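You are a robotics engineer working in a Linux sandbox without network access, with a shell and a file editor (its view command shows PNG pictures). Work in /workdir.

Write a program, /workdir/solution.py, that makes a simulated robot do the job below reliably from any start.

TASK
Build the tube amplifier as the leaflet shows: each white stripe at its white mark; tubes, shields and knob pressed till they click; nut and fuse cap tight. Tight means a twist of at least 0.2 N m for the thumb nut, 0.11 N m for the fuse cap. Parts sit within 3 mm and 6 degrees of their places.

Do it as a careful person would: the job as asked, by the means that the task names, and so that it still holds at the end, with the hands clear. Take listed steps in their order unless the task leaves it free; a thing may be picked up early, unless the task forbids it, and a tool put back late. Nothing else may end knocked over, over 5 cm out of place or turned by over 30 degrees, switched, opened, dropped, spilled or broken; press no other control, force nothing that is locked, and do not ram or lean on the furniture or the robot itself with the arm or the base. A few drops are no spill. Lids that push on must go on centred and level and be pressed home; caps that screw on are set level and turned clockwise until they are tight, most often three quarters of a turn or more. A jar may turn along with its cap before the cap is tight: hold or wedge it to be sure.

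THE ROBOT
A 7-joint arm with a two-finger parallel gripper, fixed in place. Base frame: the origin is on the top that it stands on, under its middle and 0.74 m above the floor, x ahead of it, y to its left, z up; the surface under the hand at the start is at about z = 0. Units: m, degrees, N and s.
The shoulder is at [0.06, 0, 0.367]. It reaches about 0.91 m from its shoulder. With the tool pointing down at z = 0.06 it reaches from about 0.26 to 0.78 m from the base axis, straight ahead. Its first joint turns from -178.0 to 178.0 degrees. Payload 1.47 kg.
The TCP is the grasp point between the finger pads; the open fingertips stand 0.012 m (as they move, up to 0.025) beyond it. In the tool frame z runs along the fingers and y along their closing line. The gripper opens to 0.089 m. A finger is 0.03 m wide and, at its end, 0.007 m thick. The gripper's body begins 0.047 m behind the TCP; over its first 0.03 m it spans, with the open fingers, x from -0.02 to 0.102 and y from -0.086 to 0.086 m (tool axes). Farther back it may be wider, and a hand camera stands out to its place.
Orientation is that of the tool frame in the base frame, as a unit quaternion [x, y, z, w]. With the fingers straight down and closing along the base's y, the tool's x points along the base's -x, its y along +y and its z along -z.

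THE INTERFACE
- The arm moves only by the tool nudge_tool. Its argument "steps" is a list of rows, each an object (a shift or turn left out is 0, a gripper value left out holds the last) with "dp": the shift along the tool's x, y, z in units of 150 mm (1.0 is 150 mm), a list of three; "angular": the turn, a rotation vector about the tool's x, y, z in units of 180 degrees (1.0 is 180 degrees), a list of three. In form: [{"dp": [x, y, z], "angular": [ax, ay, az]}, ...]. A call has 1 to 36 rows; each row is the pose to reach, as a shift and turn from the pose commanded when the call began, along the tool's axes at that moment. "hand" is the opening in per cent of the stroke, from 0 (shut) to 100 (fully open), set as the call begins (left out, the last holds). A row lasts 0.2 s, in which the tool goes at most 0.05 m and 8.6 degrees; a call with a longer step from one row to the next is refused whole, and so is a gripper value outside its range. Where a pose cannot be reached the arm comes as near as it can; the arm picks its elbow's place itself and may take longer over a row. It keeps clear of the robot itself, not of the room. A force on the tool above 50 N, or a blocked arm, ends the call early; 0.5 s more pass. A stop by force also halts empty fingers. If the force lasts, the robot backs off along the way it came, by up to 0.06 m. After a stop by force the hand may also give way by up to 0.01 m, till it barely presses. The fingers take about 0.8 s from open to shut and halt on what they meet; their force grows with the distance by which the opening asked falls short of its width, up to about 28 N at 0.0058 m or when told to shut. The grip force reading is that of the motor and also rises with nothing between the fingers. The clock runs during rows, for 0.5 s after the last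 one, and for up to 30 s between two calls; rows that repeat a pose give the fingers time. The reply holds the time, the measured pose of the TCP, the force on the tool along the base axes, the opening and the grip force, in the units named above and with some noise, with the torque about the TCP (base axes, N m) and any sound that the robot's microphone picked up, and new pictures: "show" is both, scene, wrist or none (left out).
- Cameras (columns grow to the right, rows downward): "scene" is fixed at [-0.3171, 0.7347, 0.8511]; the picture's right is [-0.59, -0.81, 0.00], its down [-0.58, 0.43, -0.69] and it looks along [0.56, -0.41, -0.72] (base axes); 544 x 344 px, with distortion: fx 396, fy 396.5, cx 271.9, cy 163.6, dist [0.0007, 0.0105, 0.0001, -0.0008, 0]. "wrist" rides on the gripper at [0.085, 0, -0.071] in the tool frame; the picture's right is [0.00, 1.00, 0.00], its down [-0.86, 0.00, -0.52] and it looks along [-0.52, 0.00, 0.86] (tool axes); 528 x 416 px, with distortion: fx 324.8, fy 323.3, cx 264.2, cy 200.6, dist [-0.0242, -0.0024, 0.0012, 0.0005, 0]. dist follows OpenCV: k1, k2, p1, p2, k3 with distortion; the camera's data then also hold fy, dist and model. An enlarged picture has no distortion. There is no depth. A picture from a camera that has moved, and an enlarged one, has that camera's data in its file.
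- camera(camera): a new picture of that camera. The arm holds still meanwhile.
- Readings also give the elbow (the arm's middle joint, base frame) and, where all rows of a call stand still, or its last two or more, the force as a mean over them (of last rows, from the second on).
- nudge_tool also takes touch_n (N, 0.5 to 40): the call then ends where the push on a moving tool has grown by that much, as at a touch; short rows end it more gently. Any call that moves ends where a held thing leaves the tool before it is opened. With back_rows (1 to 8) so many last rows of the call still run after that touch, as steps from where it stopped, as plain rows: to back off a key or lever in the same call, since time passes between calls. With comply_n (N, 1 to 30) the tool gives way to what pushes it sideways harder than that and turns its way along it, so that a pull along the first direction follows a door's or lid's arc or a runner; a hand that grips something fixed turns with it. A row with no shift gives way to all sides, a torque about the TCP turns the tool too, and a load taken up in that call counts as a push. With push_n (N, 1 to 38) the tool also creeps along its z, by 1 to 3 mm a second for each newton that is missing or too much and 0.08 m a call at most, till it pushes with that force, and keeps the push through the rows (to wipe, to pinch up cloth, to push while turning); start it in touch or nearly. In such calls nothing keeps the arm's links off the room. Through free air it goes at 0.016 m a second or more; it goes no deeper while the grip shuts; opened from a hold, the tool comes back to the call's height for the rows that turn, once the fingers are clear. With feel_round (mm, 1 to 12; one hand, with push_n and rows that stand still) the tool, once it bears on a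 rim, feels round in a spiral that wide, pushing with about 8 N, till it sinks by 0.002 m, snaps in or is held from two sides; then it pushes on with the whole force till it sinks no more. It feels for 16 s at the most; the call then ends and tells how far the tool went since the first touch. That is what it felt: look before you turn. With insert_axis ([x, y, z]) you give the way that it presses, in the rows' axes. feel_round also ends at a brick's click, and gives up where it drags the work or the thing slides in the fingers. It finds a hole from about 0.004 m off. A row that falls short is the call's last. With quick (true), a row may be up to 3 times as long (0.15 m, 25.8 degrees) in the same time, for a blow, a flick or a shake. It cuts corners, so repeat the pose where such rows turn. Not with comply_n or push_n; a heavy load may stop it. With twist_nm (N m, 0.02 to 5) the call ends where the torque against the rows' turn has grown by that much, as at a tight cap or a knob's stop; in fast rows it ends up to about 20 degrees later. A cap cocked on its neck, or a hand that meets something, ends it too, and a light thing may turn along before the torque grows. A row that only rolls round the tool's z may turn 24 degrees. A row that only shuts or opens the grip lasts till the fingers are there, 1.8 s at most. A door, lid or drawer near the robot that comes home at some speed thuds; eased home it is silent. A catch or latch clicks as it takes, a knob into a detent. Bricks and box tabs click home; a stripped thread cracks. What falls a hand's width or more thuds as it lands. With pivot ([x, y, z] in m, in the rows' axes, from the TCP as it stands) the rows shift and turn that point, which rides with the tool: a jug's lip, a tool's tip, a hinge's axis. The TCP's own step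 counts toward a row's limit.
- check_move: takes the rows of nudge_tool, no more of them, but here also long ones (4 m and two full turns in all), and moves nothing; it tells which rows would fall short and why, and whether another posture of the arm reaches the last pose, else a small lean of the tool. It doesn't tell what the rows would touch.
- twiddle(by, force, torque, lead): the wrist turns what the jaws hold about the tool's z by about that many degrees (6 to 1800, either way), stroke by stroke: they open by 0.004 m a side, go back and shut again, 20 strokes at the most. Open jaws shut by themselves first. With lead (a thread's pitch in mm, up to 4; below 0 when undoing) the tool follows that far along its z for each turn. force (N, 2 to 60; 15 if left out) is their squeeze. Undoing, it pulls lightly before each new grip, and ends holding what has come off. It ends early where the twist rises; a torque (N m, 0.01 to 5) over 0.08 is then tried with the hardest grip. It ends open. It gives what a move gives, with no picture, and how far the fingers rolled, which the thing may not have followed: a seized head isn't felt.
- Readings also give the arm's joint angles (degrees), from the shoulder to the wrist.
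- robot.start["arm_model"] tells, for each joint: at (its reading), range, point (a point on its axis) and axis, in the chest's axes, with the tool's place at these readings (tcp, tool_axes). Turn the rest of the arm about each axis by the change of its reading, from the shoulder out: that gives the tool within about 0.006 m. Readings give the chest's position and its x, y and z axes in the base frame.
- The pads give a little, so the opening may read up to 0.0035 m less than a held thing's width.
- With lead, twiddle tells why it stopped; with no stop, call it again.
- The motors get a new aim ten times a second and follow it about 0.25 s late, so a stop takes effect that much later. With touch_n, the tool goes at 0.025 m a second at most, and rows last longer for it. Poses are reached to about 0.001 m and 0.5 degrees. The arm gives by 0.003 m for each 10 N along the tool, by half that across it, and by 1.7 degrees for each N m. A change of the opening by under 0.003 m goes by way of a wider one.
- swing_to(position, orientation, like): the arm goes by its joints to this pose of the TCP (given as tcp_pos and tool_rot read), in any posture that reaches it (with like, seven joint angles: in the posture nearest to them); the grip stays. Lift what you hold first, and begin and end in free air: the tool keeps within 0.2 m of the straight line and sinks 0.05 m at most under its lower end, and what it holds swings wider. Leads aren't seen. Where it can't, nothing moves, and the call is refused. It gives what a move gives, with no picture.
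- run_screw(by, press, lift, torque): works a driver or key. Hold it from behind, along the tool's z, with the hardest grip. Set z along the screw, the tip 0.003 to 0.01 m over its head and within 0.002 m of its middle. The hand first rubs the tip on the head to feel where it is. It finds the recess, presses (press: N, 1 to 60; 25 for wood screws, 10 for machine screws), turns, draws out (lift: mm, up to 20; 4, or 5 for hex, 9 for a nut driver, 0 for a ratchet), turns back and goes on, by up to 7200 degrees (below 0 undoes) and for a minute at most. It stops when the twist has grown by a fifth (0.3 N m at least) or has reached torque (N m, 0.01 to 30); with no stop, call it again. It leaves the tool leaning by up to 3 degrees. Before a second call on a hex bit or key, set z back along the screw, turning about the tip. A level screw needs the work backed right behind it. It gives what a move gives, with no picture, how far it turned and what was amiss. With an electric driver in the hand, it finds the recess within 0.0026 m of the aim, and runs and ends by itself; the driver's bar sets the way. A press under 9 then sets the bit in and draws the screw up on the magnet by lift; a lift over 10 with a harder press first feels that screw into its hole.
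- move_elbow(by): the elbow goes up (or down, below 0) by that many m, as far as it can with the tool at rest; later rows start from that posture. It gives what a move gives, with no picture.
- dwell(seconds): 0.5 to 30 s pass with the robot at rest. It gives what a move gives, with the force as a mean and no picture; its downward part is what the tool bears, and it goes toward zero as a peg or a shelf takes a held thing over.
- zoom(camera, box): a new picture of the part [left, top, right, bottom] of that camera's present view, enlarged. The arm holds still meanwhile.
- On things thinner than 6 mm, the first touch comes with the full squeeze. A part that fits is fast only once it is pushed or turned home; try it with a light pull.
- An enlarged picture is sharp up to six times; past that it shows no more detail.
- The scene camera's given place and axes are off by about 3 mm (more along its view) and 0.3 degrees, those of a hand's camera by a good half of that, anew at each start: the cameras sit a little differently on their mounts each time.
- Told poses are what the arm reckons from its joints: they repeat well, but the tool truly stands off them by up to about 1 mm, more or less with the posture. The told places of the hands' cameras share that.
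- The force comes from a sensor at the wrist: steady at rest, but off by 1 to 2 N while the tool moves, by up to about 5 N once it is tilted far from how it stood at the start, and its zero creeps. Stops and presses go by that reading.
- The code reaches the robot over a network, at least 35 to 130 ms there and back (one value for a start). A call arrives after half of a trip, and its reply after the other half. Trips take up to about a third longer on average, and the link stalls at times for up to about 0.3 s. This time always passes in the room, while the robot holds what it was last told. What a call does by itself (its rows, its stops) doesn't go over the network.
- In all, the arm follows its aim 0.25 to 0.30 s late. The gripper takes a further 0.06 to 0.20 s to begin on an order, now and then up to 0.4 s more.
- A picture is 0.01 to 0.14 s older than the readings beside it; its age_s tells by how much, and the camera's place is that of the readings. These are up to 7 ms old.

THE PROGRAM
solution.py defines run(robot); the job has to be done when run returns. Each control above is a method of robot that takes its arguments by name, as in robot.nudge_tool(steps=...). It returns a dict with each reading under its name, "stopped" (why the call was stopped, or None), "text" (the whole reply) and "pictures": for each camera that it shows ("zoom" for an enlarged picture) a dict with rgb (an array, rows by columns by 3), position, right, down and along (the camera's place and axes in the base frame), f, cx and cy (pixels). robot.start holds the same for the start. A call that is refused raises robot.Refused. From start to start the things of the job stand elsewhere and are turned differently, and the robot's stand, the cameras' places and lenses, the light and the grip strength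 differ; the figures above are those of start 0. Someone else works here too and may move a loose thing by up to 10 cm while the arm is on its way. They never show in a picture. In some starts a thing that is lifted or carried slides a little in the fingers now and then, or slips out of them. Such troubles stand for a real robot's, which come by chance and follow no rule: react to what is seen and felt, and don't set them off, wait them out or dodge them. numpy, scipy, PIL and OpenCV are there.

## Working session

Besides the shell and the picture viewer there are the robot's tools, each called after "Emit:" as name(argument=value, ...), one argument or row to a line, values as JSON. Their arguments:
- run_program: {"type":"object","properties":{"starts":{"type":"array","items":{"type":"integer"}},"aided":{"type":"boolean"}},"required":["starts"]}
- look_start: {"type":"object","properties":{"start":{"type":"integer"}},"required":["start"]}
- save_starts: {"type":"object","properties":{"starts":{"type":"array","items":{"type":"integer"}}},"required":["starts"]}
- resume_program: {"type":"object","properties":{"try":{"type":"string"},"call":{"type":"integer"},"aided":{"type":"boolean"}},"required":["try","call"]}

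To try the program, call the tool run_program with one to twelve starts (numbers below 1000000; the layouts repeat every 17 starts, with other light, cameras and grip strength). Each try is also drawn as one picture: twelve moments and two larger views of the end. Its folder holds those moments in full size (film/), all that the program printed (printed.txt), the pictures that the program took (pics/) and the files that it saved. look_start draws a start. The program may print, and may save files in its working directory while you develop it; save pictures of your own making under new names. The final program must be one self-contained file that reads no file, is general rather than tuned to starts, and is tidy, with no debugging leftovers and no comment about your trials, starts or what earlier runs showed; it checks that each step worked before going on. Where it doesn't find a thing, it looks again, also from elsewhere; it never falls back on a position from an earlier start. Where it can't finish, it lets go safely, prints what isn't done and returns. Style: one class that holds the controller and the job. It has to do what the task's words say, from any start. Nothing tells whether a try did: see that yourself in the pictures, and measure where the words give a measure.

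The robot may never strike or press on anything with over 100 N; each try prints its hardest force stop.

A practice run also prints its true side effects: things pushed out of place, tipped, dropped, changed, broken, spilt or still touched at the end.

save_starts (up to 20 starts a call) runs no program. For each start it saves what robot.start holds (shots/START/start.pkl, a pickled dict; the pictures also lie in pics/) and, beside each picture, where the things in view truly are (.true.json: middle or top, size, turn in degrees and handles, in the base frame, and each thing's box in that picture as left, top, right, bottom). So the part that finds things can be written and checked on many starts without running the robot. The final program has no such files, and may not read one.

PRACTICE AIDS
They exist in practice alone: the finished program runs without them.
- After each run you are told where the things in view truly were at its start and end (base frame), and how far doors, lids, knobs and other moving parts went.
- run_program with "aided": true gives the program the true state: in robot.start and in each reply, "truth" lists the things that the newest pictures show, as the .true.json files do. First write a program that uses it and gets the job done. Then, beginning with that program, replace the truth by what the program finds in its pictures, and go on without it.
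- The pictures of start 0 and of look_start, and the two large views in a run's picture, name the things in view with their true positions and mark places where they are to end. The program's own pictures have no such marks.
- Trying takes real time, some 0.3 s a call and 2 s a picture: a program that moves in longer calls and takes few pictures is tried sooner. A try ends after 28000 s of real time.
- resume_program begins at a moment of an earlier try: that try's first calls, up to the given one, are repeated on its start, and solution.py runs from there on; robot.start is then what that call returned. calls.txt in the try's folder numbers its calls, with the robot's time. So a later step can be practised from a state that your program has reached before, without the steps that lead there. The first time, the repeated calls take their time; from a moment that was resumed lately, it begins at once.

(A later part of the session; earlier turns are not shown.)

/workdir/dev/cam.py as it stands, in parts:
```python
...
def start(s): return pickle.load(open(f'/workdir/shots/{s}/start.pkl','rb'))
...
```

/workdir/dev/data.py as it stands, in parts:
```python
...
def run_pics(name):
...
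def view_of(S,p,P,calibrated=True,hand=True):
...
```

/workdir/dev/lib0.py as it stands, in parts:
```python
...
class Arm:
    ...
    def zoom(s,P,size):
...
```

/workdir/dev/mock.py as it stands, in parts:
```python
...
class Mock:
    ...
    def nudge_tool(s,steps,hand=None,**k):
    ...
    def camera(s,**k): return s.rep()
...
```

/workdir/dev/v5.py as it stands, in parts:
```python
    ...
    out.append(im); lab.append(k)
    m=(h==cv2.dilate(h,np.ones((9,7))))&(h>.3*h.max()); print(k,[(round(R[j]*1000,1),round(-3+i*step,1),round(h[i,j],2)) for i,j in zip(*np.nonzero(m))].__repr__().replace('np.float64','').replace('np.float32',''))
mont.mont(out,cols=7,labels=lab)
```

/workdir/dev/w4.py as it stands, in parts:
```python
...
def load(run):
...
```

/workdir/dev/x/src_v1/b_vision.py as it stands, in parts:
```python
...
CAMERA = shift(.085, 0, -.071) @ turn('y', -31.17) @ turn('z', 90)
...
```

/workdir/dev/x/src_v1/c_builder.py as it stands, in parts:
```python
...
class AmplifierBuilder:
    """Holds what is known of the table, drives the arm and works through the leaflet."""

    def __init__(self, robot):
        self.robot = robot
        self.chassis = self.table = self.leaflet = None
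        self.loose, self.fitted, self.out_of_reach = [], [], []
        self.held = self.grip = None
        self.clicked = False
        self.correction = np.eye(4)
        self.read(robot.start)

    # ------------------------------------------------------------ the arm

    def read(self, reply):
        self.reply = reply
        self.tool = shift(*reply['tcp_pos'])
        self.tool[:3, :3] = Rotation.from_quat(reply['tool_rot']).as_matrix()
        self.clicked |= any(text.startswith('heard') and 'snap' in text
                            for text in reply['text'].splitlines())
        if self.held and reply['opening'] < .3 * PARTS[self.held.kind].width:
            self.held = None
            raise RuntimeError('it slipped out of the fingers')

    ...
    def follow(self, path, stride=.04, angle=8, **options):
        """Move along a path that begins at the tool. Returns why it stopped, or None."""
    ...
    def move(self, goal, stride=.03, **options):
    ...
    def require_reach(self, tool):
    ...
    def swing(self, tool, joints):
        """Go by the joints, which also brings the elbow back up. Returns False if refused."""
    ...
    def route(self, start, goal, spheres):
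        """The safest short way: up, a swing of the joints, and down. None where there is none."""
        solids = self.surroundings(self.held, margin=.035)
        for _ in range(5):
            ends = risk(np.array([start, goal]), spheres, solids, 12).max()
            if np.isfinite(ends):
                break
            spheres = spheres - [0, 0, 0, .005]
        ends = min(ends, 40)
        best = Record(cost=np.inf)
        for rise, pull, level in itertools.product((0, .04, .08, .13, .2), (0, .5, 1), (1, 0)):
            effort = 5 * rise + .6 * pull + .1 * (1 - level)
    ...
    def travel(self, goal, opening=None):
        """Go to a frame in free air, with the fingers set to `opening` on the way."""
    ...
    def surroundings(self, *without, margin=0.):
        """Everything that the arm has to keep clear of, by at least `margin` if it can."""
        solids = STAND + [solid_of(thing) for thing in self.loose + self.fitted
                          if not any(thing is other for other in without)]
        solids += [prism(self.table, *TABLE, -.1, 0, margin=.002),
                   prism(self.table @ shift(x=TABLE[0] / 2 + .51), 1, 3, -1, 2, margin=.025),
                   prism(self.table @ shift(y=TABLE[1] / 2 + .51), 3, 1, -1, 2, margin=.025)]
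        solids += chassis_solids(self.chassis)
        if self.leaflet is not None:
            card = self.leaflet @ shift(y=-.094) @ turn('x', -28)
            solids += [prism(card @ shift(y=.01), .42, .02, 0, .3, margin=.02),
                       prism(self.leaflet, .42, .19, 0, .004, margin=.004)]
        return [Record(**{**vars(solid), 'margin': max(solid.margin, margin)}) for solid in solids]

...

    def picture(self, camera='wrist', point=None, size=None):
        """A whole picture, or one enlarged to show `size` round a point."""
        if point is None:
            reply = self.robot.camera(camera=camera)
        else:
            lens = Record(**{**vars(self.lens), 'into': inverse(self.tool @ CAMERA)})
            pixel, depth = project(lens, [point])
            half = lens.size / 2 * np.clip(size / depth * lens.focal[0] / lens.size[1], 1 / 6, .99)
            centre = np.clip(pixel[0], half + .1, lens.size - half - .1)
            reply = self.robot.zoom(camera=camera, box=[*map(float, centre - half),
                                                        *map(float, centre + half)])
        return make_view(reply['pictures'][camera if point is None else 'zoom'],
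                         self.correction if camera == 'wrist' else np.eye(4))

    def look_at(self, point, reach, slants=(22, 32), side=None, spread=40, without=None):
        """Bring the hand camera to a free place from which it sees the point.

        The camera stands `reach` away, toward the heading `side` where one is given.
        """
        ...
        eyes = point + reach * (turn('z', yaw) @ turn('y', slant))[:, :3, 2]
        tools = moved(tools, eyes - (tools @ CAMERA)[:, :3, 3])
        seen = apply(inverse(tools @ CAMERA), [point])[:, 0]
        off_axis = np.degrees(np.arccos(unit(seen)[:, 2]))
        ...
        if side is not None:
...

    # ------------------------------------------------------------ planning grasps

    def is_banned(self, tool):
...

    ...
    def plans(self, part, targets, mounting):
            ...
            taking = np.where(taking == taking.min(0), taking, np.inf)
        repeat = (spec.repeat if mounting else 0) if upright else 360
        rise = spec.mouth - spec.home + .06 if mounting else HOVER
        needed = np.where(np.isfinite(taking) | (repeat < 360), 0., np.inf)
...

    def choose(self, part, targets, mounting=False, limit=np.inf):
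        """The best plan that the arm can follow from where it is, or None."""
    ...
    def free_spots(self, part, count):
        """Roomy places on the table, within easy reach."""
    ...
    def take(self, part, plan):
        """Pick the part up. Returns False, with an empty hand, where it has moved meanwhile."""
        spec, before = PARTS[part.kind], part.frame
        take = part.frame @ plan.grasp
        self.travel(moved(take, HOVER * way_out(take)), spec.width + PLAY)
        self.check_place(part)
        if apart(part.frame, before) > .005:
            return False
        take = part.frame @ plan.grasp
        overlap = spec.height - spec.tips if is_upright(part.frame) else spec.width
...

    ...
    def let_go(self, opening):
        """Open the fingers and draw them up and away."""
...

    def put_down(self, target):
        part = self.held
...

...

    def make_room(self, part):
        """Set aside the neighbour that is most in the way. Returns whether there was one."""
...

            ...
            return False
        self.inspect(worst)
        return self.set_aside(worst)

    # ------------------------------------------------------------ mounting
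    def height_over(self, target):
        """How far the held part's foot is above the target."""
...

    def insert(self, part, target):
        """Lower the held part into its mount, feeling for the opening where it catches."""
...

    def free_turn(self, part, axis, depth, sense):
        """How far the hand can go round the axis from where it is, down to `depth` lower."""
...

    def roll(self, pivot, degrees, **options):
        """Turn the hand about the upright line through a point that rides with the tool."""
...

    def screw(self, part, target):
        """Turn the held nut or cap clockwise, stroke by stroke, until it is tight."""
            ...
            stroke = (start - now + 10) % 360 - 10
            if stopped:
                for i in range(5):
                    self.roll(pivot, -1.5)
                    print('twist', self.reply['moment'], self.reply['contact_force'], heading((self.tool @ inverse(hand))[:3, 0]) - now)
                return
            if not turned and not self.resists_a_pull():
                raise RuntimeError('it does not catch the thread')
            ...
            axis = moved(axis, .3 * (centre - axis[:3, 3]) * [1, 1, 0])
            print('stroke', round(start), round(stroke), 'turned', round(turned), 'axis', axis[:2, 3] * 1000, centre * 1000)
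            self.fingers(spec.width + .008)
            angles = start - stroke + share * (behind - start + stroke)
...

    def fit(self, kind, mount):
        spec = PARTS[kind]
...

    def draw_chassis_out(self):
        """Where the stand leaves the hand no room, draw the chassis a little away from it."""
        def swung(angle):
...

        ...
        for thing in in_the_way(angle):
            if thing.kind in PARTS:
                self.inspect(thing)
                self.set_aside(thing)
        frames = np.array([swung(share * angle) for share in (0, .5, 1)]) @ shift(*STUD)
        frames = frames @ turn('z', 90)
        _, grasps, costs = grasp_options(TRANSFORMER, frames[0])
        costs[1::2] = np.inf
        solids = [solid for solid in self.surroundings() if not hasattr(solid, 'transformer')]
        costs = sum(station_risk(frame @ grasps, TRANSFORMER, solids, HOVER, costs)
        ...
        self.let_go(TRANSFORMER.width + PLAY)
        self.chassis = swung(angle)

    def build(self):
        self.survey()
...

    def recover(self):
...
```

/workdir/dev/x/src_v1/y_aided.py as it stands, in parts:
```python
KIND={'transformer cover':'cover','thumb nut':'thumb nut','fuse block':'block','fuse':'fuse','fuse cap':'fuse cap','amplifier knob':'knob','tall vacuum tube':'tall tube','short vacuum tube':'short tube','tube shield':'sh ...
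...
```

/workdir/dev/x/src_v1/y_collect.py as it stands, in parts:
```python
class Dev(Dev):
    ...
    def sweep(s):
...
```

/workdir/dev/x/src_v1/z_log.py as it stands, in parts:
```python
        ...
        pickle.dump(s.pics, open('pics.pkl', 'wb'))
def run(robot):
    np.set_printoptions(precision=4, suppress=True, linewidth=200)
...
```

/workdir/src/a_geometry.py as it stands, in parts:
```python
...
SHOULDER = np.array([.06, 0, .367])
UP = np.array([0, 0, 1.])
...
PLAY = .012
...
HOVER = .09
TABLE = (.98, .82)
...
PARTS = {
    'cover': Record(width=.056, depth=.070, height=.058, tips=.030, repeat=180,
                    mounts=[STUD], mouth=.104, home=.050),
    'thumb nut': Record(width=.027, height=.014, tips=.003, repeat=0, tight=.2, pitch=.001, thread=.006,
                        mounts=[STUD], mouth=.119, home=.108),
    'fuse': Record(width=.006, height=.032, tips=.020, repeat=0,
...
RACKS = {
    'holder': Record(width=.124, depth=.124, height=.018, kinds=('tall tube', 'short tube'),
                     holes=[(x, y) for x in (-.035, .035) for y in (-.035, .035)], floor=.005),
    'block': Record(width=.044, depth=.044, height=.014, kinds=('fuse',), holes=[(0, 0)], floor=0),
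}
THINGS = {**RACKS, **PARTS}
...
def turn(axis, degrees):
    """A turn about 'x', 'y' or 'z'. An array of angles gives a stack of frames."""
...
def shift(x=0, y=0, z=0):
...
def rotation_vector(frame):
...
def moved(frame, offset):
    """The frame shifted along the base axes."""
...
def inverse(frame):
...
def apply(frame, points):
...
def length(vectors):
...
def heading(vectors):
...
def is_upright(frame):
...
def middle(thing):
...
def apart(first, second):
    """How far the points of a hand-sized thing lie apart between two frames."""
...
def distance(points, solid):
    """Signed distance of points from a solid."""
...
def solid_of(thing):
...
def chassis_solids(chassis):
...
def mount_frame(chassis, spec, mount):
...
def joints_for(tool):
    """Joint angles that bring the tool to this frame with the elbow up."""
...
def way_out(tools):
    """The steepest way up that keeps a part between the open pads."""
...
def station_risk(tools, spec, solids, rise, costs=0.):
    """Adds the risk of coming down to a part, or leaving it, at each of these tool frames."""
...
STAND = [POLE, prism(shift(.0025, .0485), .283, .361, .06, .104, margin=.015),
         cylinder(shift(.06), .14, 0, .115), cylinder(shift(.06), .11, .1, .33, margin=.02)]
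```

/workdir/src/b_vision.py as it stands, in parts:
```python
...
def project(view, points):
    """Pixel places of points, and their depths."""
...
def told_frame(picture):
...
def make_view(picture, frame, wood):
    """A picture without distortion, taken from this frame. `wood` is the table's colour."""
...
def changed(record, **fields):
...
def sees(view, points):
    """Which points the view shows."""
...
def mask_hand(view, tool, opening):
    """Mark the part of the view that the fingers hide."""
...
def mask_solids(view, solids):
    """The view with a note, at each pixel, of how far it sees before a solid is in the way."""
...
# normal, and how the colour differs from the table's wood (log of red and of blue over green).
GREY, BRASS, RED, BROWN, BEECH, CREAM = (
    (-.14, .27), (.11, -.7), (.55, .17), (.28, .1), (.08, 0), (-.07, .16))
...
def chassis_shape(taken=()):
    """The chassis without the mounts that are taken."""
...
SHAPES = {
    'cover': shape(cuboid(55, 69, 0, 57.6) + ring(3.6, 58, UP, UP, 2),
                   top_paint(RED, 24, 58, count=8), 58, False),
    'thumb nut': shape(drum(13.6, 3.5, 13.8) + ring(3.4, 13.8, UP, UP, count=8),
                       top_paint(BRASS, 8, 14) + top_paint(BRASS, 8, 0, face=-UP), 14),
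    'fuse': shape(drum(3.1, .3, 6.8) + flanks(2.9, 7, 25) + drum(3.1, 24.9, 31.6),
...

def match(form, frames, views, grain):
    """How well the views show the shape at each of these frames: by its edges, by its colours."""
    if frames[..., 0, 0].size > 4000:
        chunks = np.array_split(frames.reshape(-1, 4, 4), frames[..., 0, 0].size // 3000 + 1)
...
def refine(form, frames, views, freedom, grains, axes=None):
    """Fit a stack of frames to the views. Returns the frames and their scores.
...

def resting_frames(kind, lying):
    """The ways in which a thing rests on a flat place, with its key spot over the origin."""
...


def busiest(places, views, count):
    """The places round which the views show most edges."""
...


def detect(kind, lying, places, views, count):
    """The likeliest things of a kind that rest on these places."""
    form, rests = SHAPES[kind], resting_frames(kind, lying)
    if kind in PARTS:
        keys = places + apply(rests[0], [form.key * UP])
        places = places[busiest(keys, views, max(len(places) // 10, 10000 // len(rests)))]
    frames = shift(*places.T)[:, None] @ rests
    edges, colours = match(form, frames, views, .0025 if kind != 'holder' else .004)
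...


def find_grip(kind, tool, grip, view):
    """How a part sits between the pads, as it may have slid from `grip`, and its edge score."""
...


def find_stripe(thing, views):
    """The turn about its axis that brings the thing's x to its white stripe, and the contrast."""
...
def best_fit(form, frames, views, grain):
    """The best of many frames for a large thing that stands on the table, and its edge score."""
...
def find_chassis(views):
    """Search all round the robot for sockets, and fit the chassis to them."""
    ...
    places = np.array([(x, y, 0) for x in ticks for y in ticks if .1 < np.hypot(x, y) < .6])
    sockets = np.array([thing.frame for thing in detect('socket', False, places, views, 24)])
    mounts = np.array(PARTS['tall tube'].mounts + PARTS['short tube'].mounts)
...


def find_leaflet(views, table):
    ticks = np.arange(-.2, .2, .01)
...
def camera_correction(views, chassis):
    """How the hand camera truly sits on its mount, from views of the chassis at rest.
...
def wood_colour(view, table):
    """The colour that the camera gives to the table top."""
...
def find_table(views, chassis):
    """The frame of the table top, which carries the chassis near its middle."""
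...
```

```bash
cd /workdir && python3 - <<'E'
p='src/b_vision.py'; s=open(p).read()
s=s.replace('''GREY, BRASS, RED, BROWN, BEECH, CREAM = (''','''WOOD = (.2, -.37)
GREY, BRASS, RED, BROWN, BEECH, CREAM = (''')
old=s[s.index("def resting_frames"):s.index("def busiest")]
s=s.replace(old,'''def resting_frames(kind, pose):
    """The ways in which a thing rests on a flat place, with its key spot over the origin."""
    form = SHAPES[kind]
    if pose == 'lying':
        slope = 93 if kind == 'short tube' else 90
        return (shift(z=PARTS[kind].width / 2) @ turn('z', np.arange(0, 360, 10.))
                @ turn('y', slope) @ shift(z=-form.key))
    frames = turn('z', np.arange(0, 1 if form.is_round else 180 if kind == 'cover' else 90, 9.))
    return frames @ shift(z=PARTS[kind].height) @ turn('x', 180) if pose == 'overturned' else frames


def likeness(thing):
    """How well the thing was seen: about 1 where it is truly there."""
    return (thing.scores[0] + .2 * thing.scores[1]) / PLAIN[thing.kind]


''')
s=s.replace('''def detect(kind, lying, places, views, count):
    """The likeliest things of a kind that rest on these places."""
    form, rests = SHAPES[kind], resting_frames(kind, lying)
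    if kind in PARTS:
        keys = places + apply(rests[0], [form.key * UP])
        places = places[busiest(keys, views, max(len(places) // 10, 10000 // len(rests)))]
''','''def detect(kind, pose, places, views, count):
    """The likeliest things of a kind that rest on these places."""
    form, rests = SHAPES[kind], resting_frames(kind, pose)
    if kind in PARTS:
        keys = places + apply(rests[0], [form.key * UP])
        places = places[busiest(keys, views, max(len(places) // 10, 10000 // len(rests)))]
    elif kind in RACKS:
        places = places[::3]
''')
s=s.replace("detect('socket', False,","detect('socket', 'standing',")
s=s.replace('''

def match(form''','''PLAIN = {'holder': .85, 'block': .85, 'cover': 1., 'thumb nut': 1., 'fuse': .5, 'fuse cap': 1.,
         'knob': .85, 'tall tube': .55, 'short tube': .55, 'shield': .95}


def match(form''',1).replace("}\nPLAIN","}\n# The score of a thing in plain sight.\nPLAIN")
s=s.replace('''def find_leaflet(''','''def follow_chassis(chassis, form, views):
    """Where the chassis stands now, close to where it stood or else farther off, and the score."""
    (frame,), ((score,), _) = refine(form, chassis[None], views, [.002, .002, 0, 0, 0, 1],
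                                     (.002, .001, .0005))
    if score > .35:
        return frame, score
    ticks = np.arange(-.1, .101, .007)
    places = shift(*np.meshgrid(ticks, ticks))[..., None, :, :]
    return best_fit(form, chassis @ places @ turn('z', np.arange(-24, 25, 3)), views, .004)


def find_leaflet(''',1)
open(p,'w').write(s)

p='src/c_builder.py'; s=open(p).read()
old=s[s.index("    def __init__(self, robot):"):s.index("    # ------------------------------------------------------------ the arm")]
s=s.replace(old,'''    def __init__(self, robot):
        self.robot = robot
        self.chassis = self.table = self.leaflet = None
        self.loose, self.fitted, self.mistaken, self.out_of_reach = [], [], [], []
        self.held = self.grip = None
        self.clicked = False
        self.read(robot.start)
        picture = robot.start['pictures']['wrist']
        self.camera, self.wood = inverse(self.tool) @ told_frame(picture), WOOD
        self.lens = make_view(picture, self.camera, WOOD)

''')
s=s.replace('''            self.held = None
            raise RuntimeError('it slipped''','''            self.forget(self.held)
            self.held = None
            raise RuntimeError('it slipped''')
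s=s.replace('''[Record(**{**vars(solid), 'margin': max(solid.margin, margin)}) for solid in solids]''','''[changed(solid, margin=max(solid.margin, margin)) for solid in solids]''')
old=s[s.index("    def picture(self"):s.index("    def look_at(")]
s=s.replace(old,'''    def picture(self, point=None, size=None):
        """The hand camera's view: whole, or enlarged to show `size` round a point."""
        if point is None:
            self.read(self.robot.camera(camera='wrist'))
        else:
            lens = self.lens
            pixel, depth = project(lens, apply(inverse(self.tool), [point]))
            half = lens.size / 2 * np.clip(size / depth * lens.focal[0] / lens.size[1], 1 / 6, .99)
            centre = np.clip(pixel[0], half + .1, lens.size - half - .1)
            self.read(self.robot.zoom(camera='wrist', box=np.r_[centre - half, centre + half].tolist()))
        view = make_view(self.reply['pictures']['wrist' if point is None else 'zoom'],
                         self.tool @ self.camera, self.wood)
        if not self.held:
            mask_hand(view, self.tool, self.reply['opening'])
        return view

    def scene_picture(self):
        picture = self.robot.camera(camera='scene')['pictures']['scene']
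        return make_view(picture, told_frame(picture), WOOD)

    def close_up(self, part):
        """An enlarged view of the part, without what other things hide."""
        view = self.picture(middle(part), .7 * PARTS[part.kind].height + .05)
        inner = [thing for thing in self.fitted if length(middle(thing) - middle(part)) < .015]
        return mask_solids(view, self.surroundings(part, *inner))

''')
s=s.replace("(tools @ CAMERA)","(tools @ self.camera)").replace("inverse(tools @ CAMERA)","inverse(tools @ self.camera)")
s=s.replace('''    # ------------------------------------------------------------ planning grasps
''','''    def sweep(self, places, reach):
        """Views from above that together show each of the places twice, as far as that can be."""
        cells = np.unique(np.round(places / .04), axis=0) * .04 + .02 * UP
        gaps, views, wanted = length(cells[:, None] - cells), [], np.full(len(cells), 2.)
        while wanted.sum() > .04 * len(cells) and len(views) < 14:
            worth = (gaps < .4 * reach) @ wanted / (1 + length(cells - self.tool[:3, 3]))
            aim = np.argmax(worth * (wanted > 0))
            side = None if wanted[aim] > 1 else heading(self.tool[:3, 0]) + 90
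            if self.look_at(cells[aim], reach, (8, 16, 24, 36), side, 120):
                views.append(self.picture())
                wanted -= sees(mask_solids(views[-1], self.surroundings()), cells)
            wanted = np.maximum(wanted - .5 * (gaps[aim] < .07), 0)
        return views

    # ------------------------------------------------------------ finding things

    def survey(self):
        """Find the chassis, the table and the leaflet, true up the hand camera, and take stock."""
        views = [self.scene_picture()]
        self.move(moved(self.tool, (.42 - self.tool[2, 3]) * UP), .04)
        self.chassis, score = find_chassis(views)
        if score < .4:
            self.chassis, score = find_chassis([self.scene_picture(), self.picture()])
        home = turn('z', heading(self.chassis[:3, 3] - SHOULDER)) @ shift(.32, 0, .42)
        home = moved(home @ turn('x', 180), SHOULDER * [1, 1, 0])
        if not self.swing(home, joints_for(home)):
            self.move(home)
        views += [self.scene_picture(), self.picture()]
        self.chassis, score = follow_chassis(self.chassis, SHAPES['chassis'], views[2:])
        if score < .4:
            self.chassis, score = find_chassis(views[1:])
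        self.table = find_table(views, self.chassis)
        self.wood = wood_colour(views[2], self.table)
        self.leaflet, _ = find_leaflet(views[1:], self.table)
        close = self.chassis_views()
        places = self.resting_places()
        places = places[places[:, 2] == 0]
        views = self.sweep(places, .36)
        correction, self.chassis = camera_correction(close + views, self.chassis)
        self.camera = self.camera @ correction
        views = [changed(view, frame=view.frame @ correction, into=inverse(view.frame @ correction))
                 for view in views]
        self.take_stock(views, places, tidy=True)
        if self.missing():
            self.take_stock(views, self.resting_places())

    def chassis_views(self):
        """Close views of the deck from three sides."""
        spot, views = apply(self.chassis, [(-.05, 0, .063)])[0], []
        for side in (-110, 0, 110):
            if self.look_at(spot, .21, (25,), heading(spot - SHOULDER) + side):
                views += [self.picture(spot, .16), self.picture()]
        return views

    def check_chassis(self, views):
        """Note where the views show the chassis. Returns how far that lies from where it was."""
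        solids = STAND + chassis_solids(self.chassis)[1:] + [solid_of(part) for part in self.fitted]
        if self.held:
            solids.append(solid_of(changed(self.held, frame=self.tool @ self.grip)))
        form = chassis_shape([part.mount for part in self.fitted])
        before = self.chassis
        frame, score = follow_chassis(before, form, [mask_solids(view, solids) for view in views])
        print('chassis', round(score, 2), (inverse(before) @ frame)[:2, 3] * 1000, round(heading((inverse(before) @ frame)[:3, 0]), 2))
        if score > .45:
            for part in self.fitted:
                part.frame = frame @ inverse(before) @ part.frame
            self.chassis = frame
        return apart(before, self.chassis)

    def resting_places(self, centre=SHOULDER, radius=.8):
        """A fine grid of the places round a centre on which something can lie within reach."""
        x, y = np.meshgrid(*(np.arange(-size / 2 + .012, size / 2 - .01, .004) for size in TABLE))
        places = apply(self.table, np.c_[x.ravel(), y.ravel(), 0 * x.ravel()])
        places = places[(length((places - centre)[:, :2]) < radius)
                        & (length((places - SHOULDER)[:, :2]) < .8)
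                        & (distance(places + .1 * UP, STAND[1]) > 0)]
        x, y, _ = np.abs(apply(inverse(self.leaflet) , places) - [0, .2, 0]).T
        places = places[(x > .21) | (y > .29)]
        racks = [solid_of(thing) for thing in self.loose if thing.kind in RACKS]
        for solid in racks + chassis_solids(self.chassis)[:1]:
            places[distance(places + .005 * UP, solid) < 0, 2] = 2 * solid.half[2]
        return places

    def missing(self):
        """The kinds of which not all things are known."""
        known = [thing.kind for thing in self.loose + self.fitted]
        return [kind for kind, spec in THINGS.items()
                if known.count(kind) < (len(spec.mounts) if kind in PARTS else 1)]

    def forget(self, thing):
        self.loose = [other for other in self.loose if other is not thing]

    def holes(self, kind):
        """The places in the known racks where a part of this kind can stand."""
        return np.array([apply(rack.frame, [(*hole, spec.floor)])[0] for name, spec in RACKS.items()
                         for rack in self.loose if rack.kind == name and kind in spec.kinds
                         for hole in spec.holes]).reshape(-1, 3)

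    def has_room(self, thing):
        """Whether the thing can be there without running into what is known already."""
        spec = THINGS[thing.kind]
        core = apply(thing.frame, np.outer([.5, .7, .85] if is_upright(thing.frame) else
                                           [.2, .4, .6, .8], spec.height * UP))
        room = min(distance(core, solid).min() for solid in self.surroundings())
        return room > min(spec.width, spec.height) / 4

    def take_stock(self, views, places, tidy=False):
        """Add what the views show of the missing things. `tidy`: only as they are laid out."""
        def worth(thing):
            doubted = sum(other.kind == thing.kind and apart(other.frame, thing.frame) < .008
                          for other in self.mistaken)
            return likeness(thing) - .2 * doubted

        for group in (RACKS, PARTS):
            masked, found = [mask_solids(view, self.surroundings()) for view in views], []
            for kind in [kind for kind in self.missing() if kind in group]:
                for pose in poses_of(kind, tidy):
                    found += detect(kind, pose, places, masked, 8)
                if len(self.holes(kind)):
                    found += detect(kind, 'standing', self.holes(kind), masked, 4)
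            for thing in sorted(found, key=worth, reverse=True):
                if thing.kind in self.missing() and worth(thing) > .6 and self.has_room(thing):
                    self.loose.append(thing)
            self.found = getattr(self, 'found', []) + found
            del masked

    def search(self, centre):
        """Look round a place, and ever farther from it, until all things are known again."""
        for radius, reach in ((.13, .28), (.3, .33), (1.5, .36)):
            places = self.resting_places(centre, radius)
            views = self.sweep(places, reach) if len(places) else []
            for thing in list(self.loose):
                masked = [mask_solids(view, self.surroundings(thing)) for view in views]
                if thing.kind != 'fuse' and any(sees(view, [middle(thing) + .01 * UP])[0] for view in masked):
                    fit = settle(thing, masked)
                    if likeness(fit) < .5:
                        self.forget(thing)
            if views:
                self.take_stock(views, self.resting_places(centre, radius))
            if not self.missing():
                return

    def inspect(self, part):
        """Measure the part from close by, and find its stripe. Returns whether it is there."""
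        striped = hasattr(PARTS[part.kind], 'mark') and is_upright(part.frame)
        tube = striped and part.kind != 'knob'
        views, side = [], None
        for _ in range(5 if striped else 2):
            if self.look_at(middle(part), *((.22, (35, 45)) if tube else (.19, (22, 32))), side,
                            without=part):
                views.append(self.close_up(part))
            side = heading(self.tool[:3, 0]) + 130
            if len(views) < 2:
                continue
            fit = settle(part, views)
            print('inspect', part.kind, fit.scores, (fit.frame - part.frame)[:3, 3] * 1000)
            if fit.scores[0] < .2:
                return False
            part.frame = fit.frame
            if not striped:
                return True
            yaw, contrast = find_stripe(part, views)
            print('stripe', round(yaw + heading(part.frame[:3, 0]), 1), round(contrast, 2))
            if contrast > .45:
                part.frame = part.frame @ turn('z', yaw)
                return True
        return False

    def locate(self, kind):
        """A loose part of this kind, measured from close by."""
        centre = self.tool[:3, 3]
        for _ in range(4):
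            if kind in self.missing():
                self.search(centre)
            parts = [thing for thing in self.loose if thing.kind == kind]
            if parts:
                part = max(parts, key=lambda part: (middle(part)[2] > .06 and not is_upright(part.frame), is_upright(part.frame)))
                if self.inspect(part):
                    return part
                self.forget(part)
                self.mistaken.append(part)
                centre = middle(part)
        raise RuntimeError('it is nowhere to be seen')

    def check_place(self, part):
        """From over the part: note where it is, and return whether it has stayed there."""
        fit = settle(part, [self.close_up(part)])
        print('place', part.kind, fit.scores, (fit.frame - part.frame)[:3, 3] * 1000)
        if fit.scores[0] < .15 or apart(fit.frame, part.frame) > .005:
            return False
        part.frame = fit.frame
        return True

    def check_grip(self):
        """Note how the held part sits between the pads."""
        part, spec = self.held, PARTS[self.held.kind]
        view = self.picture(apply(self.tool @ self.grip, [spec.height / 2 * UP])[0],
                            .8 * spec.height + .04)
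        before = self.grip
        self.grip, score = find_grip(part.kind, self.tool, self.grip, view)
        print('grip', part.kind, round(score, 2), (self.grip - before)[:3, 3] * 1000, np.degrees(rotation_vector(self.grip @ inverse(before))))
        if hasattr(spec, 'mark'):
            yaw, contrast = find_stripe(changed(part, frame=self.tool @ self.grip), [view])
            print('grip stripe', round(yaw, 1), round(contrast, 2))
            if contrast > .5 and abs(yaw) < 25:
                self.grip = self.grip @ turn('z', yaw)

    def check_seat(self, part):
        spec = PARTS[part.kind]
        front = heading(-self.chassis[:3, 1])
        if not self.look_at(middle(part), .2, (25, 35, 45), front if 'tube' in part.kind else None, without=part):
            print('NO SEAT VIEW')
            return
        self.check_chassis([self.picture()])
        view = self.close_up(part)
        target = mount_frame(self.chassis, spec, part.mount)
        frames, scores = refine(SHAPES[part.kind], target[None], [view], [0, 0, .002, 0, 0, 0], (.002, .001, .0005))
        print('seat', part.kind, scores[:, 0], round((frames[0] - target)[2, 3] * 1000, 1), find_stripe(changed(part, frame=frames[0]), [view]) if hasattr(spec, 'mark') else '')

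    # ------------------------------------------------------------ planning grasps
''',1)
open(p,'w').write(s)

p='src/b_vision.py'; s=open(p).read()
s=s.replace('''def likeness(thing):''','''def poses_of(kind, tidy):
    """The poses in which a thing can rest outside a rack: as it is laid out, or after a fall."""
    if kind in ('tall tube', 'short tube', 'fuse'):
        return {'tall tube': ['lying'], 'short tube': ['lying', 'standing'],
                'fuse': [] if tidy else ['lying']}[kind]
    return ['standing'] if tidy or kind in RACKS else ['standing', 'lying', 'overturned']


def likeness(thing):''')
s=s.replace('''def find_grip(''','''def settle(thing, views):
    """The thing as the views show it, shifted and turned a little on what it rests on."""
    form = SHAPES[thing.kind]
    turning = 0 if form.is_round and abs(thing.frame[2, 2]) > .99 else 2
    frames, scores = refine(form, thing.frame[None], views, [.002, .002, 0, 0, 0, turning],
                            (.002, .001, .0005))
    return changed(thing, frame=frames[0], scores=scores[:, 0])


def find_grip(''',1)
open(p,'w').write(s)
E
dev/mk.sh y_aided.py
cat > dev/w22.py <<'E'
import sys; sys.path[:0]=['/workdir','/workdir/dev']
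from data import *; from solution import *; import solution as S, time, collections, resource
np.set_printoptions(precision=2,suppress=True,linewidth=200)
cal=pickle.load(open('dev/cal.pkl','rb')); G=collections.defaultdict(list)
for run in sorted(os.path.basename(r) for r in glob.glob('runs/'+sys.argv[1])):
    P=run_pics(run); Q=[p for p in P if ('survey' in p['who'] or 'sweep' in p['who']) and p['camera']=='wrist']
    st=pickle.loads(Q[-1]['state']); T=[t for t in {(t['name'],tuple(np.round(t['centre'],2))):t for p in Q for t in p['truth']}.values() if t['name'] in KIND]
    b=AmplifierBuilder.__new__(AmplifierBuilder); b.chassis=cal[run][1]; b.table=st['table']; b.leaflet=st['leaflet']; b.loose=[];b.fitted=[];b.mistaken=[]
    V=[view_of(S,p,P) for p in Q]; t0=time.time(); pl=b.resting_places(); b.take_stock(V,pl[pl[:,2]==0],True); txt=''
    for r in b.loose:
        c=[t for t in T if KIND[t['name']]==r.kind and length(t['centre']-middle(r))<.008]
        if c: T.remove(c[0]); G[r.kind,is_upright(r.frame)].append(likeness(r))
        elif r.kind!='fuse': txt+=' FALSE %s %.2f'%(r.kind,likeness(r))
    free=sorted([r for r in b.found if b.has_room(r)],key=likeness)[-2:]
    print(run[-2:],'%.0fs'%(time.time()-t0),txt,'missed',[t['name'] for t in T],b.missing(),'next',[(r.kind,round(likeness(r),2)) for r in free],'fuse',[r.scores for r in b.found if r.kind=='fuse'])
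    del V
for k,v in G.items(): print(k,len(v),'median %.2f'%np.median(v),np.sort(v)[:4])
print(resource.getrusage(0).ru_maxrss)
E
export OMP_NUM_THREADS=1; (python3 dev/w22.py '019*' > /tmp/a 2>&1 & python3 dev/w22.py '020*' >/tmp/b 2>&1; wait); cat /tmp/a /tmp/b | sed 's/np.float64//g; s/np.True_/up/; s/np.False_/lying/; s/array//g'
```

```text
1755 /workdir/solution.py
68 15s  missed [] [] next [('short tube', (0.47)), ('short tube', (0.58))] fuse [([0.34, 0.2 ])]
69 16s  missed ['fuse'] ['fuse'] next [('short tube', (0.53)), ('fuse', (0.58))] fuse [([ 0.29, -0.03])]
70 16s  missed [] [] next [('short tube', (0.42)), ('short tube', (0.52))] fuse [([0.38, 0.33])]
71 18s  missed [] [] next [('short tube', (0.53)), ('short tube', (0.55))] fuse [([0.43, 0.33])]
72 16s  missed [] [] next [('short tube', (0.51)), ('tall tube', (0.54))] fuse [([ 0.36, -0.04])]
73 15s  missed ['fuse'] ['fuse'] next [('short tube', (0.51)), ('fuse', (0.58))] fuse [([ 0.3 , -0.05])]
74 15s  missed ['fuse'] ['fuse'] next [('short tube', (0.42)), ('fuse', (0.59))] fuse [([0.29, 0.02])]
75 17s  missed [] [] next [('holder', (0.5)), ('short tube', (0.54))] fuse [([0.42, 0.11])]
76 16s  missed [] [] next [('short tube', (0.59)), ('short tube', (0.61))] fuse [([0.38, 0.17])]
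('block', up) 9 median 1.04 [0.88 0.94 0.99 1.01]
('holder', up) 9 median 1.00 [0.63 0.83 0.88 0.93]
('short tube', up) 17 median 1.08 [0.97 0.97 1.04 1.06]
('tall tube', up) 6 median 1.21 [1.16 1.18 1.19 1.22]
('tall tube', lying) 12 median 1.08 [0.87 0.88 0.96 1.  ]
('cover', up) 9 median 1.06 [0.96 0.97 1.03 1.06]
('knob', up) 9 median 1.06 [0.77 0.99 1.03 1.05]
('shield', up) 18 median 0.97 [0.74 0.77 0.78 0.84]
('fuse cap', up) 9 median 1.01 [0.95 0.96 1.   1.01]
('thumb nut', up) 9 median 1.00 [0.88 0.95 0.96 0.96]
('fuse', up) 6 median 0.85 [0.71 0.75 0.82 0.87]
('short tube', lying) 1 median 1.06 [1.06]
281272
77 17s  missed [] [] next [('short tube', (0.52)), ('short tube', (0.52))] fuse [([ 0.39, -0.08])]
78 18s  missed [] [] next [('short tube', (0.44)), ('holder', (0.45))] fuse [([ 0.39, -0.03])]
79 15s  missed [] [] next [('short tube', (0.46)), ('short tube', (0.58))] fuse [([ 0.32, -0.02])]
80 13s  missed ['tube shield'] ['shield'] next [('short tube', (0.54)), ('short tube', (0.62))] fuse [([0.32, 0.05])]
81 15s  missed [] [] next [('short tube', (0.51)), ('short tube', (0.51))] fuse [([0.38, 0.1 ])]
82 15s  FALSE block 0.65 missed ['transformer cover', 'fuse', 'fuse block'] ['cover', 'fuse'] next [('short tube', (0.56)), ('cover', (0.57))] fuse []
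83 13s  missed [] [] next [('holder', (0.48)), ('short tube', (0.64))] fuse [([0.39, 0.02])]
84 13s  missed [] [] next [('short tube', (0.82)), ('short tube', (0.82))] fuse [([0.34, 0.28])]
('block', up) 7 median 1.00 [0.78 0.92 0.98 1.  ]
('holder', up) 8 median 1.03 [0.91 0.93 0.94 1.02]
('tall tube', up) 4 median 1.15 [1.09 1.13 1.16 1.22]
('short tube', up) 14 median 1.11 [0.95 0.97 1.   1.01]
('cover', up) 7 median 1.04 [0.86 1.02 1.03 1.04]
('shield', up) 15 median 0.95 [0.81 0.9  0.91 0.92]
('fuse cap', up) 8 median 1.00 [0.86 0.9  0.91 1.  ]
('tall tube', lying) 12 median 1.09 [0.9  0.93 0.99 1.01]
('thumb nut', up) 8 median 0.98 [0.89 0.92 0.96 0.97]
('knob', up) 8 median 0.97 [0.81 0.88 0.9  0.95]
('fuse', up) 7 median 0.77 [0.64 0.65 0.75 0.77]
('short tube', lying) 2 median 1.07 [0.98 1.16]
283484
```

```bash
cd /workdir && python3 - <<'E'
p='src/b_vision.py'; s=open(p).read()
s=s.replace("'fuse': .5,","'fuse': .4,")
open(p,'w').write(s)
p='src/c_builder.py'; s=open(p).read()
def swap(a,b,new):
    global s
    i=s.index(a); j=s.index(b,i); s=s[:i]+new+s[j:]
s=s.replace('''        self.take_stock(views, places, tidy=True)
        if self.missing():
            self.take_stock(views, self.resting_places())
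''','''        self.take_stock(views, places, .65, tidy=True)
''')
s=s.replace('''    def take_stock(self, views, places, tidy=False):
        """Add what the views show of the missing things. `tidy`: only as they are laid out."""''','''    def take_stock(self, views, places, least, tidy=False):
        """Add the missing things that the views show with at least this likeness."""''')
s=s.replace("worth(thing) > .6 and","worth(thing) > least and")
swap("    def search(self","    def inspect(",'''    def search(self, centre):
        """Look round a place, and ever farther from it, until all things are known again."""
        for radius, reach, least in ((.13, .28, .75), (.3, .33, .7), (1.5, .36, .58)):
            places = self.resting_places(centre, radius)
            views = self.sweep(places, reach) if len(places) else []
            for thing in self.loose:
                masked = [mask_solids(view, self.surroundings(thing)) for view in views]
                top = middle(thing) + THINGS[thing.kind].height / 3 * UP
                if (length((top - centre)[:2]) < radius and any(sees(view, [top])[0] for view in masked)
                        and likeness(settle(thing, masked)) < .7):
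                    self.forget(thing)
            if views:
                self.take_stock(views, self.resting_places(centre, radius + .03), least)
            print('search', radius, len(views), self.missing())
            if not self.missing():
                return

''')
s=s.replace('''            if fit.scores[0] < .2:
                return False
''','''            if fit.scores[0] < .2:
                break
''')
s=s.replace('''                part.frame = part.frame @ turn('z', yaw)
                return True
        return False
''','''                part.frame = part.frame @ turn('z', yaw)
                return True
        self.forget(part)
        self.mistaken.append(part)
        self.search(middle(part))
        return False
''')
s=s.replace('''"""Measure the part from close by, and find its stripe. Returns whether it is there."""''','''"""Measure the part from close by. Where it is not there, search and return False."""''')
s=s.replace("for _ in range(5 if striped else 2):","for _ in range(5):")
swap("    def locate(self","    def check_place(",'''    def locate(self, kind):
        """A loose part of this kind, measured from close by."""
        def priority(part):
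            on_deck = distance(middle(part)[None] * [1, 1, 0], chassis_solids(self.chassis)[0])[0] < .02
            return on_deck, is_upright(part.frame)

        for _ in range(4):
            if not any(thing.kind == kind for thing in self.loose):
                self.search(self.tool[:3, 3])
            part = max((thing for thing in self.loose if thing.kind == kind), key=priority, default=None)
            if part is None:
                break
            if self.inspect(part):
                return part
        raise RuntimeError('it is nowhere to be seen')

''')
s=s.replace('''        spec, before = PARTS[part.kind], part.frame
        take = part.frame @ plan.grasp
        self.travel(moved(take, HOVER * way_out(take)), spec.width + PLAY)
        self.check_place(part)
        if apart(part.frame, before) > .005:
            return False
''','''        spec, take = PARTS[part.kind], part.frame @ plan.grasp
        self.travel(moved(take, HOVER * way_out(take)), spec.width + PLAY)
        if not self.check_place(part):
            return False
''')
swap("    def put_down(self","    def make_room(",'''    def standing_places(self, part):
        """Where the part can be stood: slender parts topple unless they stand in their rack."""
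        if part.kind not in ('tall tube', 'fuse'):
            return [shift(*spot) for spot in self.free_spots(part, 5)]
        others = [solid_of(thing) for thing in self.loose
                  if thing.kind in PARTS and thing is not self.held]
        return [shift(*hole) for hole in self.holes(part.kind)
                if all(distance(hole[None] + .02 * UP, solid)[0] > .02 for solid in others)]

    def put_down(self, target):
        """Set the held part down at this frame, on the table or in a hole of its rack."""
        part = self.held
        rack = next((thing for thing in self.loose if thing.kind in RACKS
                     and distance(target[None, :3, 3] + .002 * UP, solid_of(thing))[0] < 0), None)
        self.travel(moved(target, HOVER * UP) @ inverse(self.grip))
        self.check_grip()
        if rack:
            view = mask_solids(self.picture(), self.surroundings(rack, part)
                               + [solid_of(changed(part, frame=self.tool @ self.grip))])
            fit = settle(rack, [view])
            print('rack', fit.scores, (fit.frame - rack.frame)[:3, 3] * 1000)
            if likeness(fit) > .6:
                target, rack.frame = fit.frame @ inverse(rack.frame) @ target, fit.frame
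            self.insert(target, RACKS[rack.kind].height - RACKS[rack.kind].floor, .005)
        else:
            rest = target @ inverse(self.grip)
            self.require_reach(rest)
            self.move(moved(rest, .016 * UP))
            self.move(moved(rest, .005 * UP))
            self.move(moved(self.tool, -.012 * UP), .0015, touch_n=2.5)
        part.frame = moved(self.tool @ self.grip, -self.height_over(target) * UP)
        self.let_go(PARTS[part.kind].width + PLAY)

    def set_aside(self, part):
        """Stand the part on a free spot, or else lay it there in a handier way."""
        stood, upright = self.standing_places(part), is_upright(part.frame)
        plan = stood and self.choose(part, stood, limit=np.inf if upright else 14)
        if not plan and not upright:
            rest = resting_frames(part.kind, 'lying')[0]
            rest = moved(rest, middle(changed(part, frame=rest)) * [-1, -1, 0])
            laid = [shift(*spot) @ turn('z', heading(spot - SHOULDER) + angle) @ rest
                    for spot in self.free_spots(part, 2) for angle in (-110, -70, 70, 110)]
            plan = self.choose(part, laid, limit=14)
        if plan and self.take(part, plan):
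            self.put_down(plan.target @ plan.turn)
        return bool(plan)

''')
s=s.replace('''        self.inspect(worst)
        return self.set_aside(worst)
''','''        return not self.inspect(worst) or self.set_aside(worst)
''')
s=s.replace('''        repeat = (spec.repeat if mounting else 0) if upright else 360
''','''        repeat = spec.repeat if mounting else 0
''')
swap("    def insert(self","    def free_turn(",'''    def insert(self, target, mouth, slack, clicks=False):
        """Lower the held part to within `slack` of the target, feeling for the opening at `mouth`."""
        home = target @ inverse(self.grip)
        self.require_reach(home)
        self.move(moved(home, (mouth + .016) * UP))
        self.move(moved(home, (mouth + .007) * UP))
        self.clicked = False
        self.follow([self.tool, moved(home, (mouth + .002) * UP), moved(home, -.002 * UP)],
                    .002 if mouth < .03 else .004, touch_n=4)
        for push in (8, 12, 16, None):
            print('height', self.held.kind, round(self.height_over(target) * 1000, 1), self.clicked, (self.tool @ self.grip - target)[:2, 3] @ self.chassis[:2, :2] * 1000)
            if self.height_over(target) < slack and (self.clicked or not clicks):
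                return
            if push:
                self.read(self.robot.nudge_tool(steps=[{}] * 3, push_n=push, feel_round=3,
                                                insert_axis=(-UP @ self.tool[:3, :3]).tolist()))
        raise RuntimeError('it does not go in')

''')
s=s.replace('''            if stopped:
                for i in range(5):
                    self.roll(pivot, -1.5)
                    print('twist', self.reply['moment'], self.reply['contact_force'], heading((self.tool @ inverse(hand))[:3, 0]) - now)
                return
''','''            if stopped and self.is_tight(pivot, spec.tight):
                print('tight after', round(turned + stroke))
                return
''')
s=s.replace('''            print('stroke', round(start), round(stroke), 'turned', round(turned), 'axis', axis[:2, 3] * 1000, centre * 1000)
''','''            print('stroke', round(start), round(stroke), 'turned', round(turned))
''')
s=s.replace('''    def screw(self''','''    def is_tight(self, pivot, torque):
        """Whether the held nut or cap resists a little more turning with this torque."""
        for _ in range(3):
            self.roll(pivot, -1.5)
            lever = apply(self.tool, [pivot])[0] - self.tool[:3, 3]
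            twist = abs(self.reply['moment'][2] - np.cross(lever, self.reply['contact_force'])[2])
            print('twist', round(twist, 3), self.reply['moment'])
            if twist > 1.1 * torque + .02:
                return True
        return False

    def screw(self''')
swap("    def fit(self","    def draw_chassis_out(",'''    def fetch(self, kind, mount):
        """Get a part into the hand, in a grip with which it can be mounted. Returns the plan."""
        for limit in (16, 16, 16, 24, 24, 40, np.inf, np.inf):
            part = self.locate(kind)
            target = [mount_frame(self.chassis, PARTS[kind], mount)]
            ready = is_upright(part.frame) or kind in ('fuse', 'shield')
            plan = ready and self.choose(part, target, True, limit)
            remedies = [self.make_room, self.set_aside][::1 if is_upright(part.frame) else -1]
            if not plan and not any(remedy(part) for remedy in remedies):
                plan = ready and self.choose(part, target, True)
                if not plan:
                    break
            if plan and self.take(part, plan):
                return plan
        raise RuntimeError('there is no way to take it')

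    def mount(self, mount, plan):
        """Bring the held part to its mount and press or screw it home."""
        part, spec = self.held, PARTS[self.held.kind]
        target = mount_frame(self.chassis, spec, mount) @ plan.turn
        self.travel(moved(target, plan.rise * UP) @ inverse(self.grip))
        self.check_grip()
        if self.check_chassis([self.picture()]) > .006:
            raise RuntimeError('the chassis has moved')
        target = mount_frame(self.chassis, spec, mount) @ plan.turn
        self.insert(target, spec.mouth - spec.home, getattr(spec, 'thread', 0) + .0025,
                    hasattr(spec, 'clicks'))
        if hasattr(spec, 'tight'):
            self.screw(part, target)
        self.let_go(spec.width + PLAY)
        self.forget(part)
        self.fitted.append(changed(part, frame=target, mount=mount))
        self.check_seat(self.fitted[-1])

    def fit(self, kind, mount):
        """Do one step of the leaflet. Returns whether it is done."""
        trouble = None
        for attempt in range(6):
            try:
                if trouble:
                    self.recover(keep=attempt % 2 == 1)
                if not self.held:
                    plan = self.fetch(kind, mount)
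                self.mount(mount, plan)
                return True
            except RuntimeError as error:
                trouble = error
                print(f'{kind}: {trouble}')
        return False

''')
s=s.replace('''            if thing.kind in PARTS:
                self.inspect(thing)
                self.set_aside(thing)
''','''            if thing.kind in PARTS and self.inspect(thing):
                self.set_aside(thing)
''')
s=s.replace('''        frames = frames @ turn('z', 90)
''','').replace('''        costs[1::2] = np.inf
''','')
s=s.replace('''        self.chassis = swung(angle)
''','''        self.chassis = swung(angle)
        self.check_chassis(self.chassis_views())
''')
swap("    def build(self","def run(robot)",'''    def recover(self, keep=False):
        """After trouble: rise, put down what is held unless it is to be kept, and look round."""
        centre = self.tool[:3, 3]
        self.move(moved(self.tool, max(.22 - centre[2], .02) * UP), .02)
        if self.held and not keep:
            part = self.held
            targets = np.array([place @ turn('z', yaw) for yaw in range(0, 360, 20) for place in
                                self.standing_places(part) or [shift(*self.free_spots(part, 1)[0])]])
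            costs = station_risk(targets @ inverse(self.grip), PARTS[part.kind],
                                 self.surroundings(part), HOVER)
            self.put_down(targets[costs.argmin()])
        if not self.held:
            self.check_chassis(self.chassis_views()[1::2])
            self.search(centre)

    def build(self):
        self.survey()
        print('stock', [(t.kind, round(likeness(t), 2)) for t in self.loose], self.missing())
        if self.missing():
            self.search(self.chassis[:3, 3])
        try:
            self.draw_chassis_out()
        except RuntimeError as trouble:
            print(f'chassis: {trouble}')
            self.recover()
        steps = [(kind, mount) for kind, spec in PARTS.items() for mount in spec.mounts]
        while steps and self.fit(*steps[0]):
            steps.pop(0)
        self.move(moved(self.tool, max(.3 - self.tool[2, 3], .02) * UP), .02)
        print('Not done: ' + ', '.join(kind for kind, _ in steps) if steps else 'All done.')


''')
open(p,'w').write(s)
E
cat src/z_log.py | head -5; cat dev/truth.py dev/cam.py | head -50
```

```text
# ===== development harness =====
import pickle, time
class Logged:
import json, numpy as np
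def truth(s):
    o={}
    for f in ('scene','wrist'):
        for t in json.load(open(f'/workdir/shots/{s}/pics/000_{f}.true.json'))['things']:
            o[(t['name'],tuple(t['centre']))]=t
    return list(o.values())
import numpy as np, json, cv2, glob, pickle
def load(f):
    d=json.load(open(f[:-4]+'.json')); d={k:(np.array(v) if isinstance(v,list) else v) for k,v in d.items()}
    d['rgb']=cv2.imread(f)[...,::-1].copy(); return d
def pic(run,i):
    return load(sorted(glob.glob('/workdir/runs/%03d_*/pics/%03d_*.png'%(run,i)))[-1])
def proj(c,P):
    d=np.asarray(P,float)-c['position']; z=d@c['along']; x=d@c['right']/z; y=d@c['down']/z
    if 'dist' in c:
        k1,k2,p1,p2,k3=c['dist']; r2=x*x+y*y; g=1+k1*r2+k2*r2*r2
        x,y=x*g+2*p1*x*y+p2*(r2+2*x*x), y*g+p1*(r2+2*y*y)+2*p2*x*y
    return np.stack([c['cx']+c['f']*x,c['cy']+c.get('fy',c['f'])*y],-1)
def ray(c,uv):
    uv=np.asarray(uv,float).reshape(-1,1,2)
    K=np.array([[c['f'],0,c['cx']],[0,c.get('fy',c['f']),c['cy']],[0,0,1]])
    n=cv2.undistortPoints(uv,K,np.array(c.get('dist',np.zeros(5)),float)).reshape(-1,2)
    return n[:,:1]*c['right']+n[:,1:]*c['down']+c['along']
def back(c,uv,z):
    d=ray(c,uv); return c['position']+d*((z-c['position'][2])/d[:,2:])
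def ortho(c,z,x0,x1,y0,y1,res):
    X,Y=np.meshgrid(np.arange(x0,x1,res),np.arange(y1,y0,-res))
    u=proj(c,np.stack([X,Y,X*0+z],-1)).astype(np.float32)
    return cv2.remap(c['rgb'],u[...,0],u[...,1],cv2.INTER_LINEAR)
def start(s): return pickle.load(open(f'/workdir/shots/{s}/start.pkl','rb'))
def tri(obs):
    A=np.zeros((3,3));b=np.zeros(3)
    for c,u in obs:
        d=ray(c,u)[0]; d/=np.linalg.norm(d); M=np.eye(3)-np.outer(d,d); A+=M; b+=M@c['position']
    return np.linalg.solve(A,b)
```

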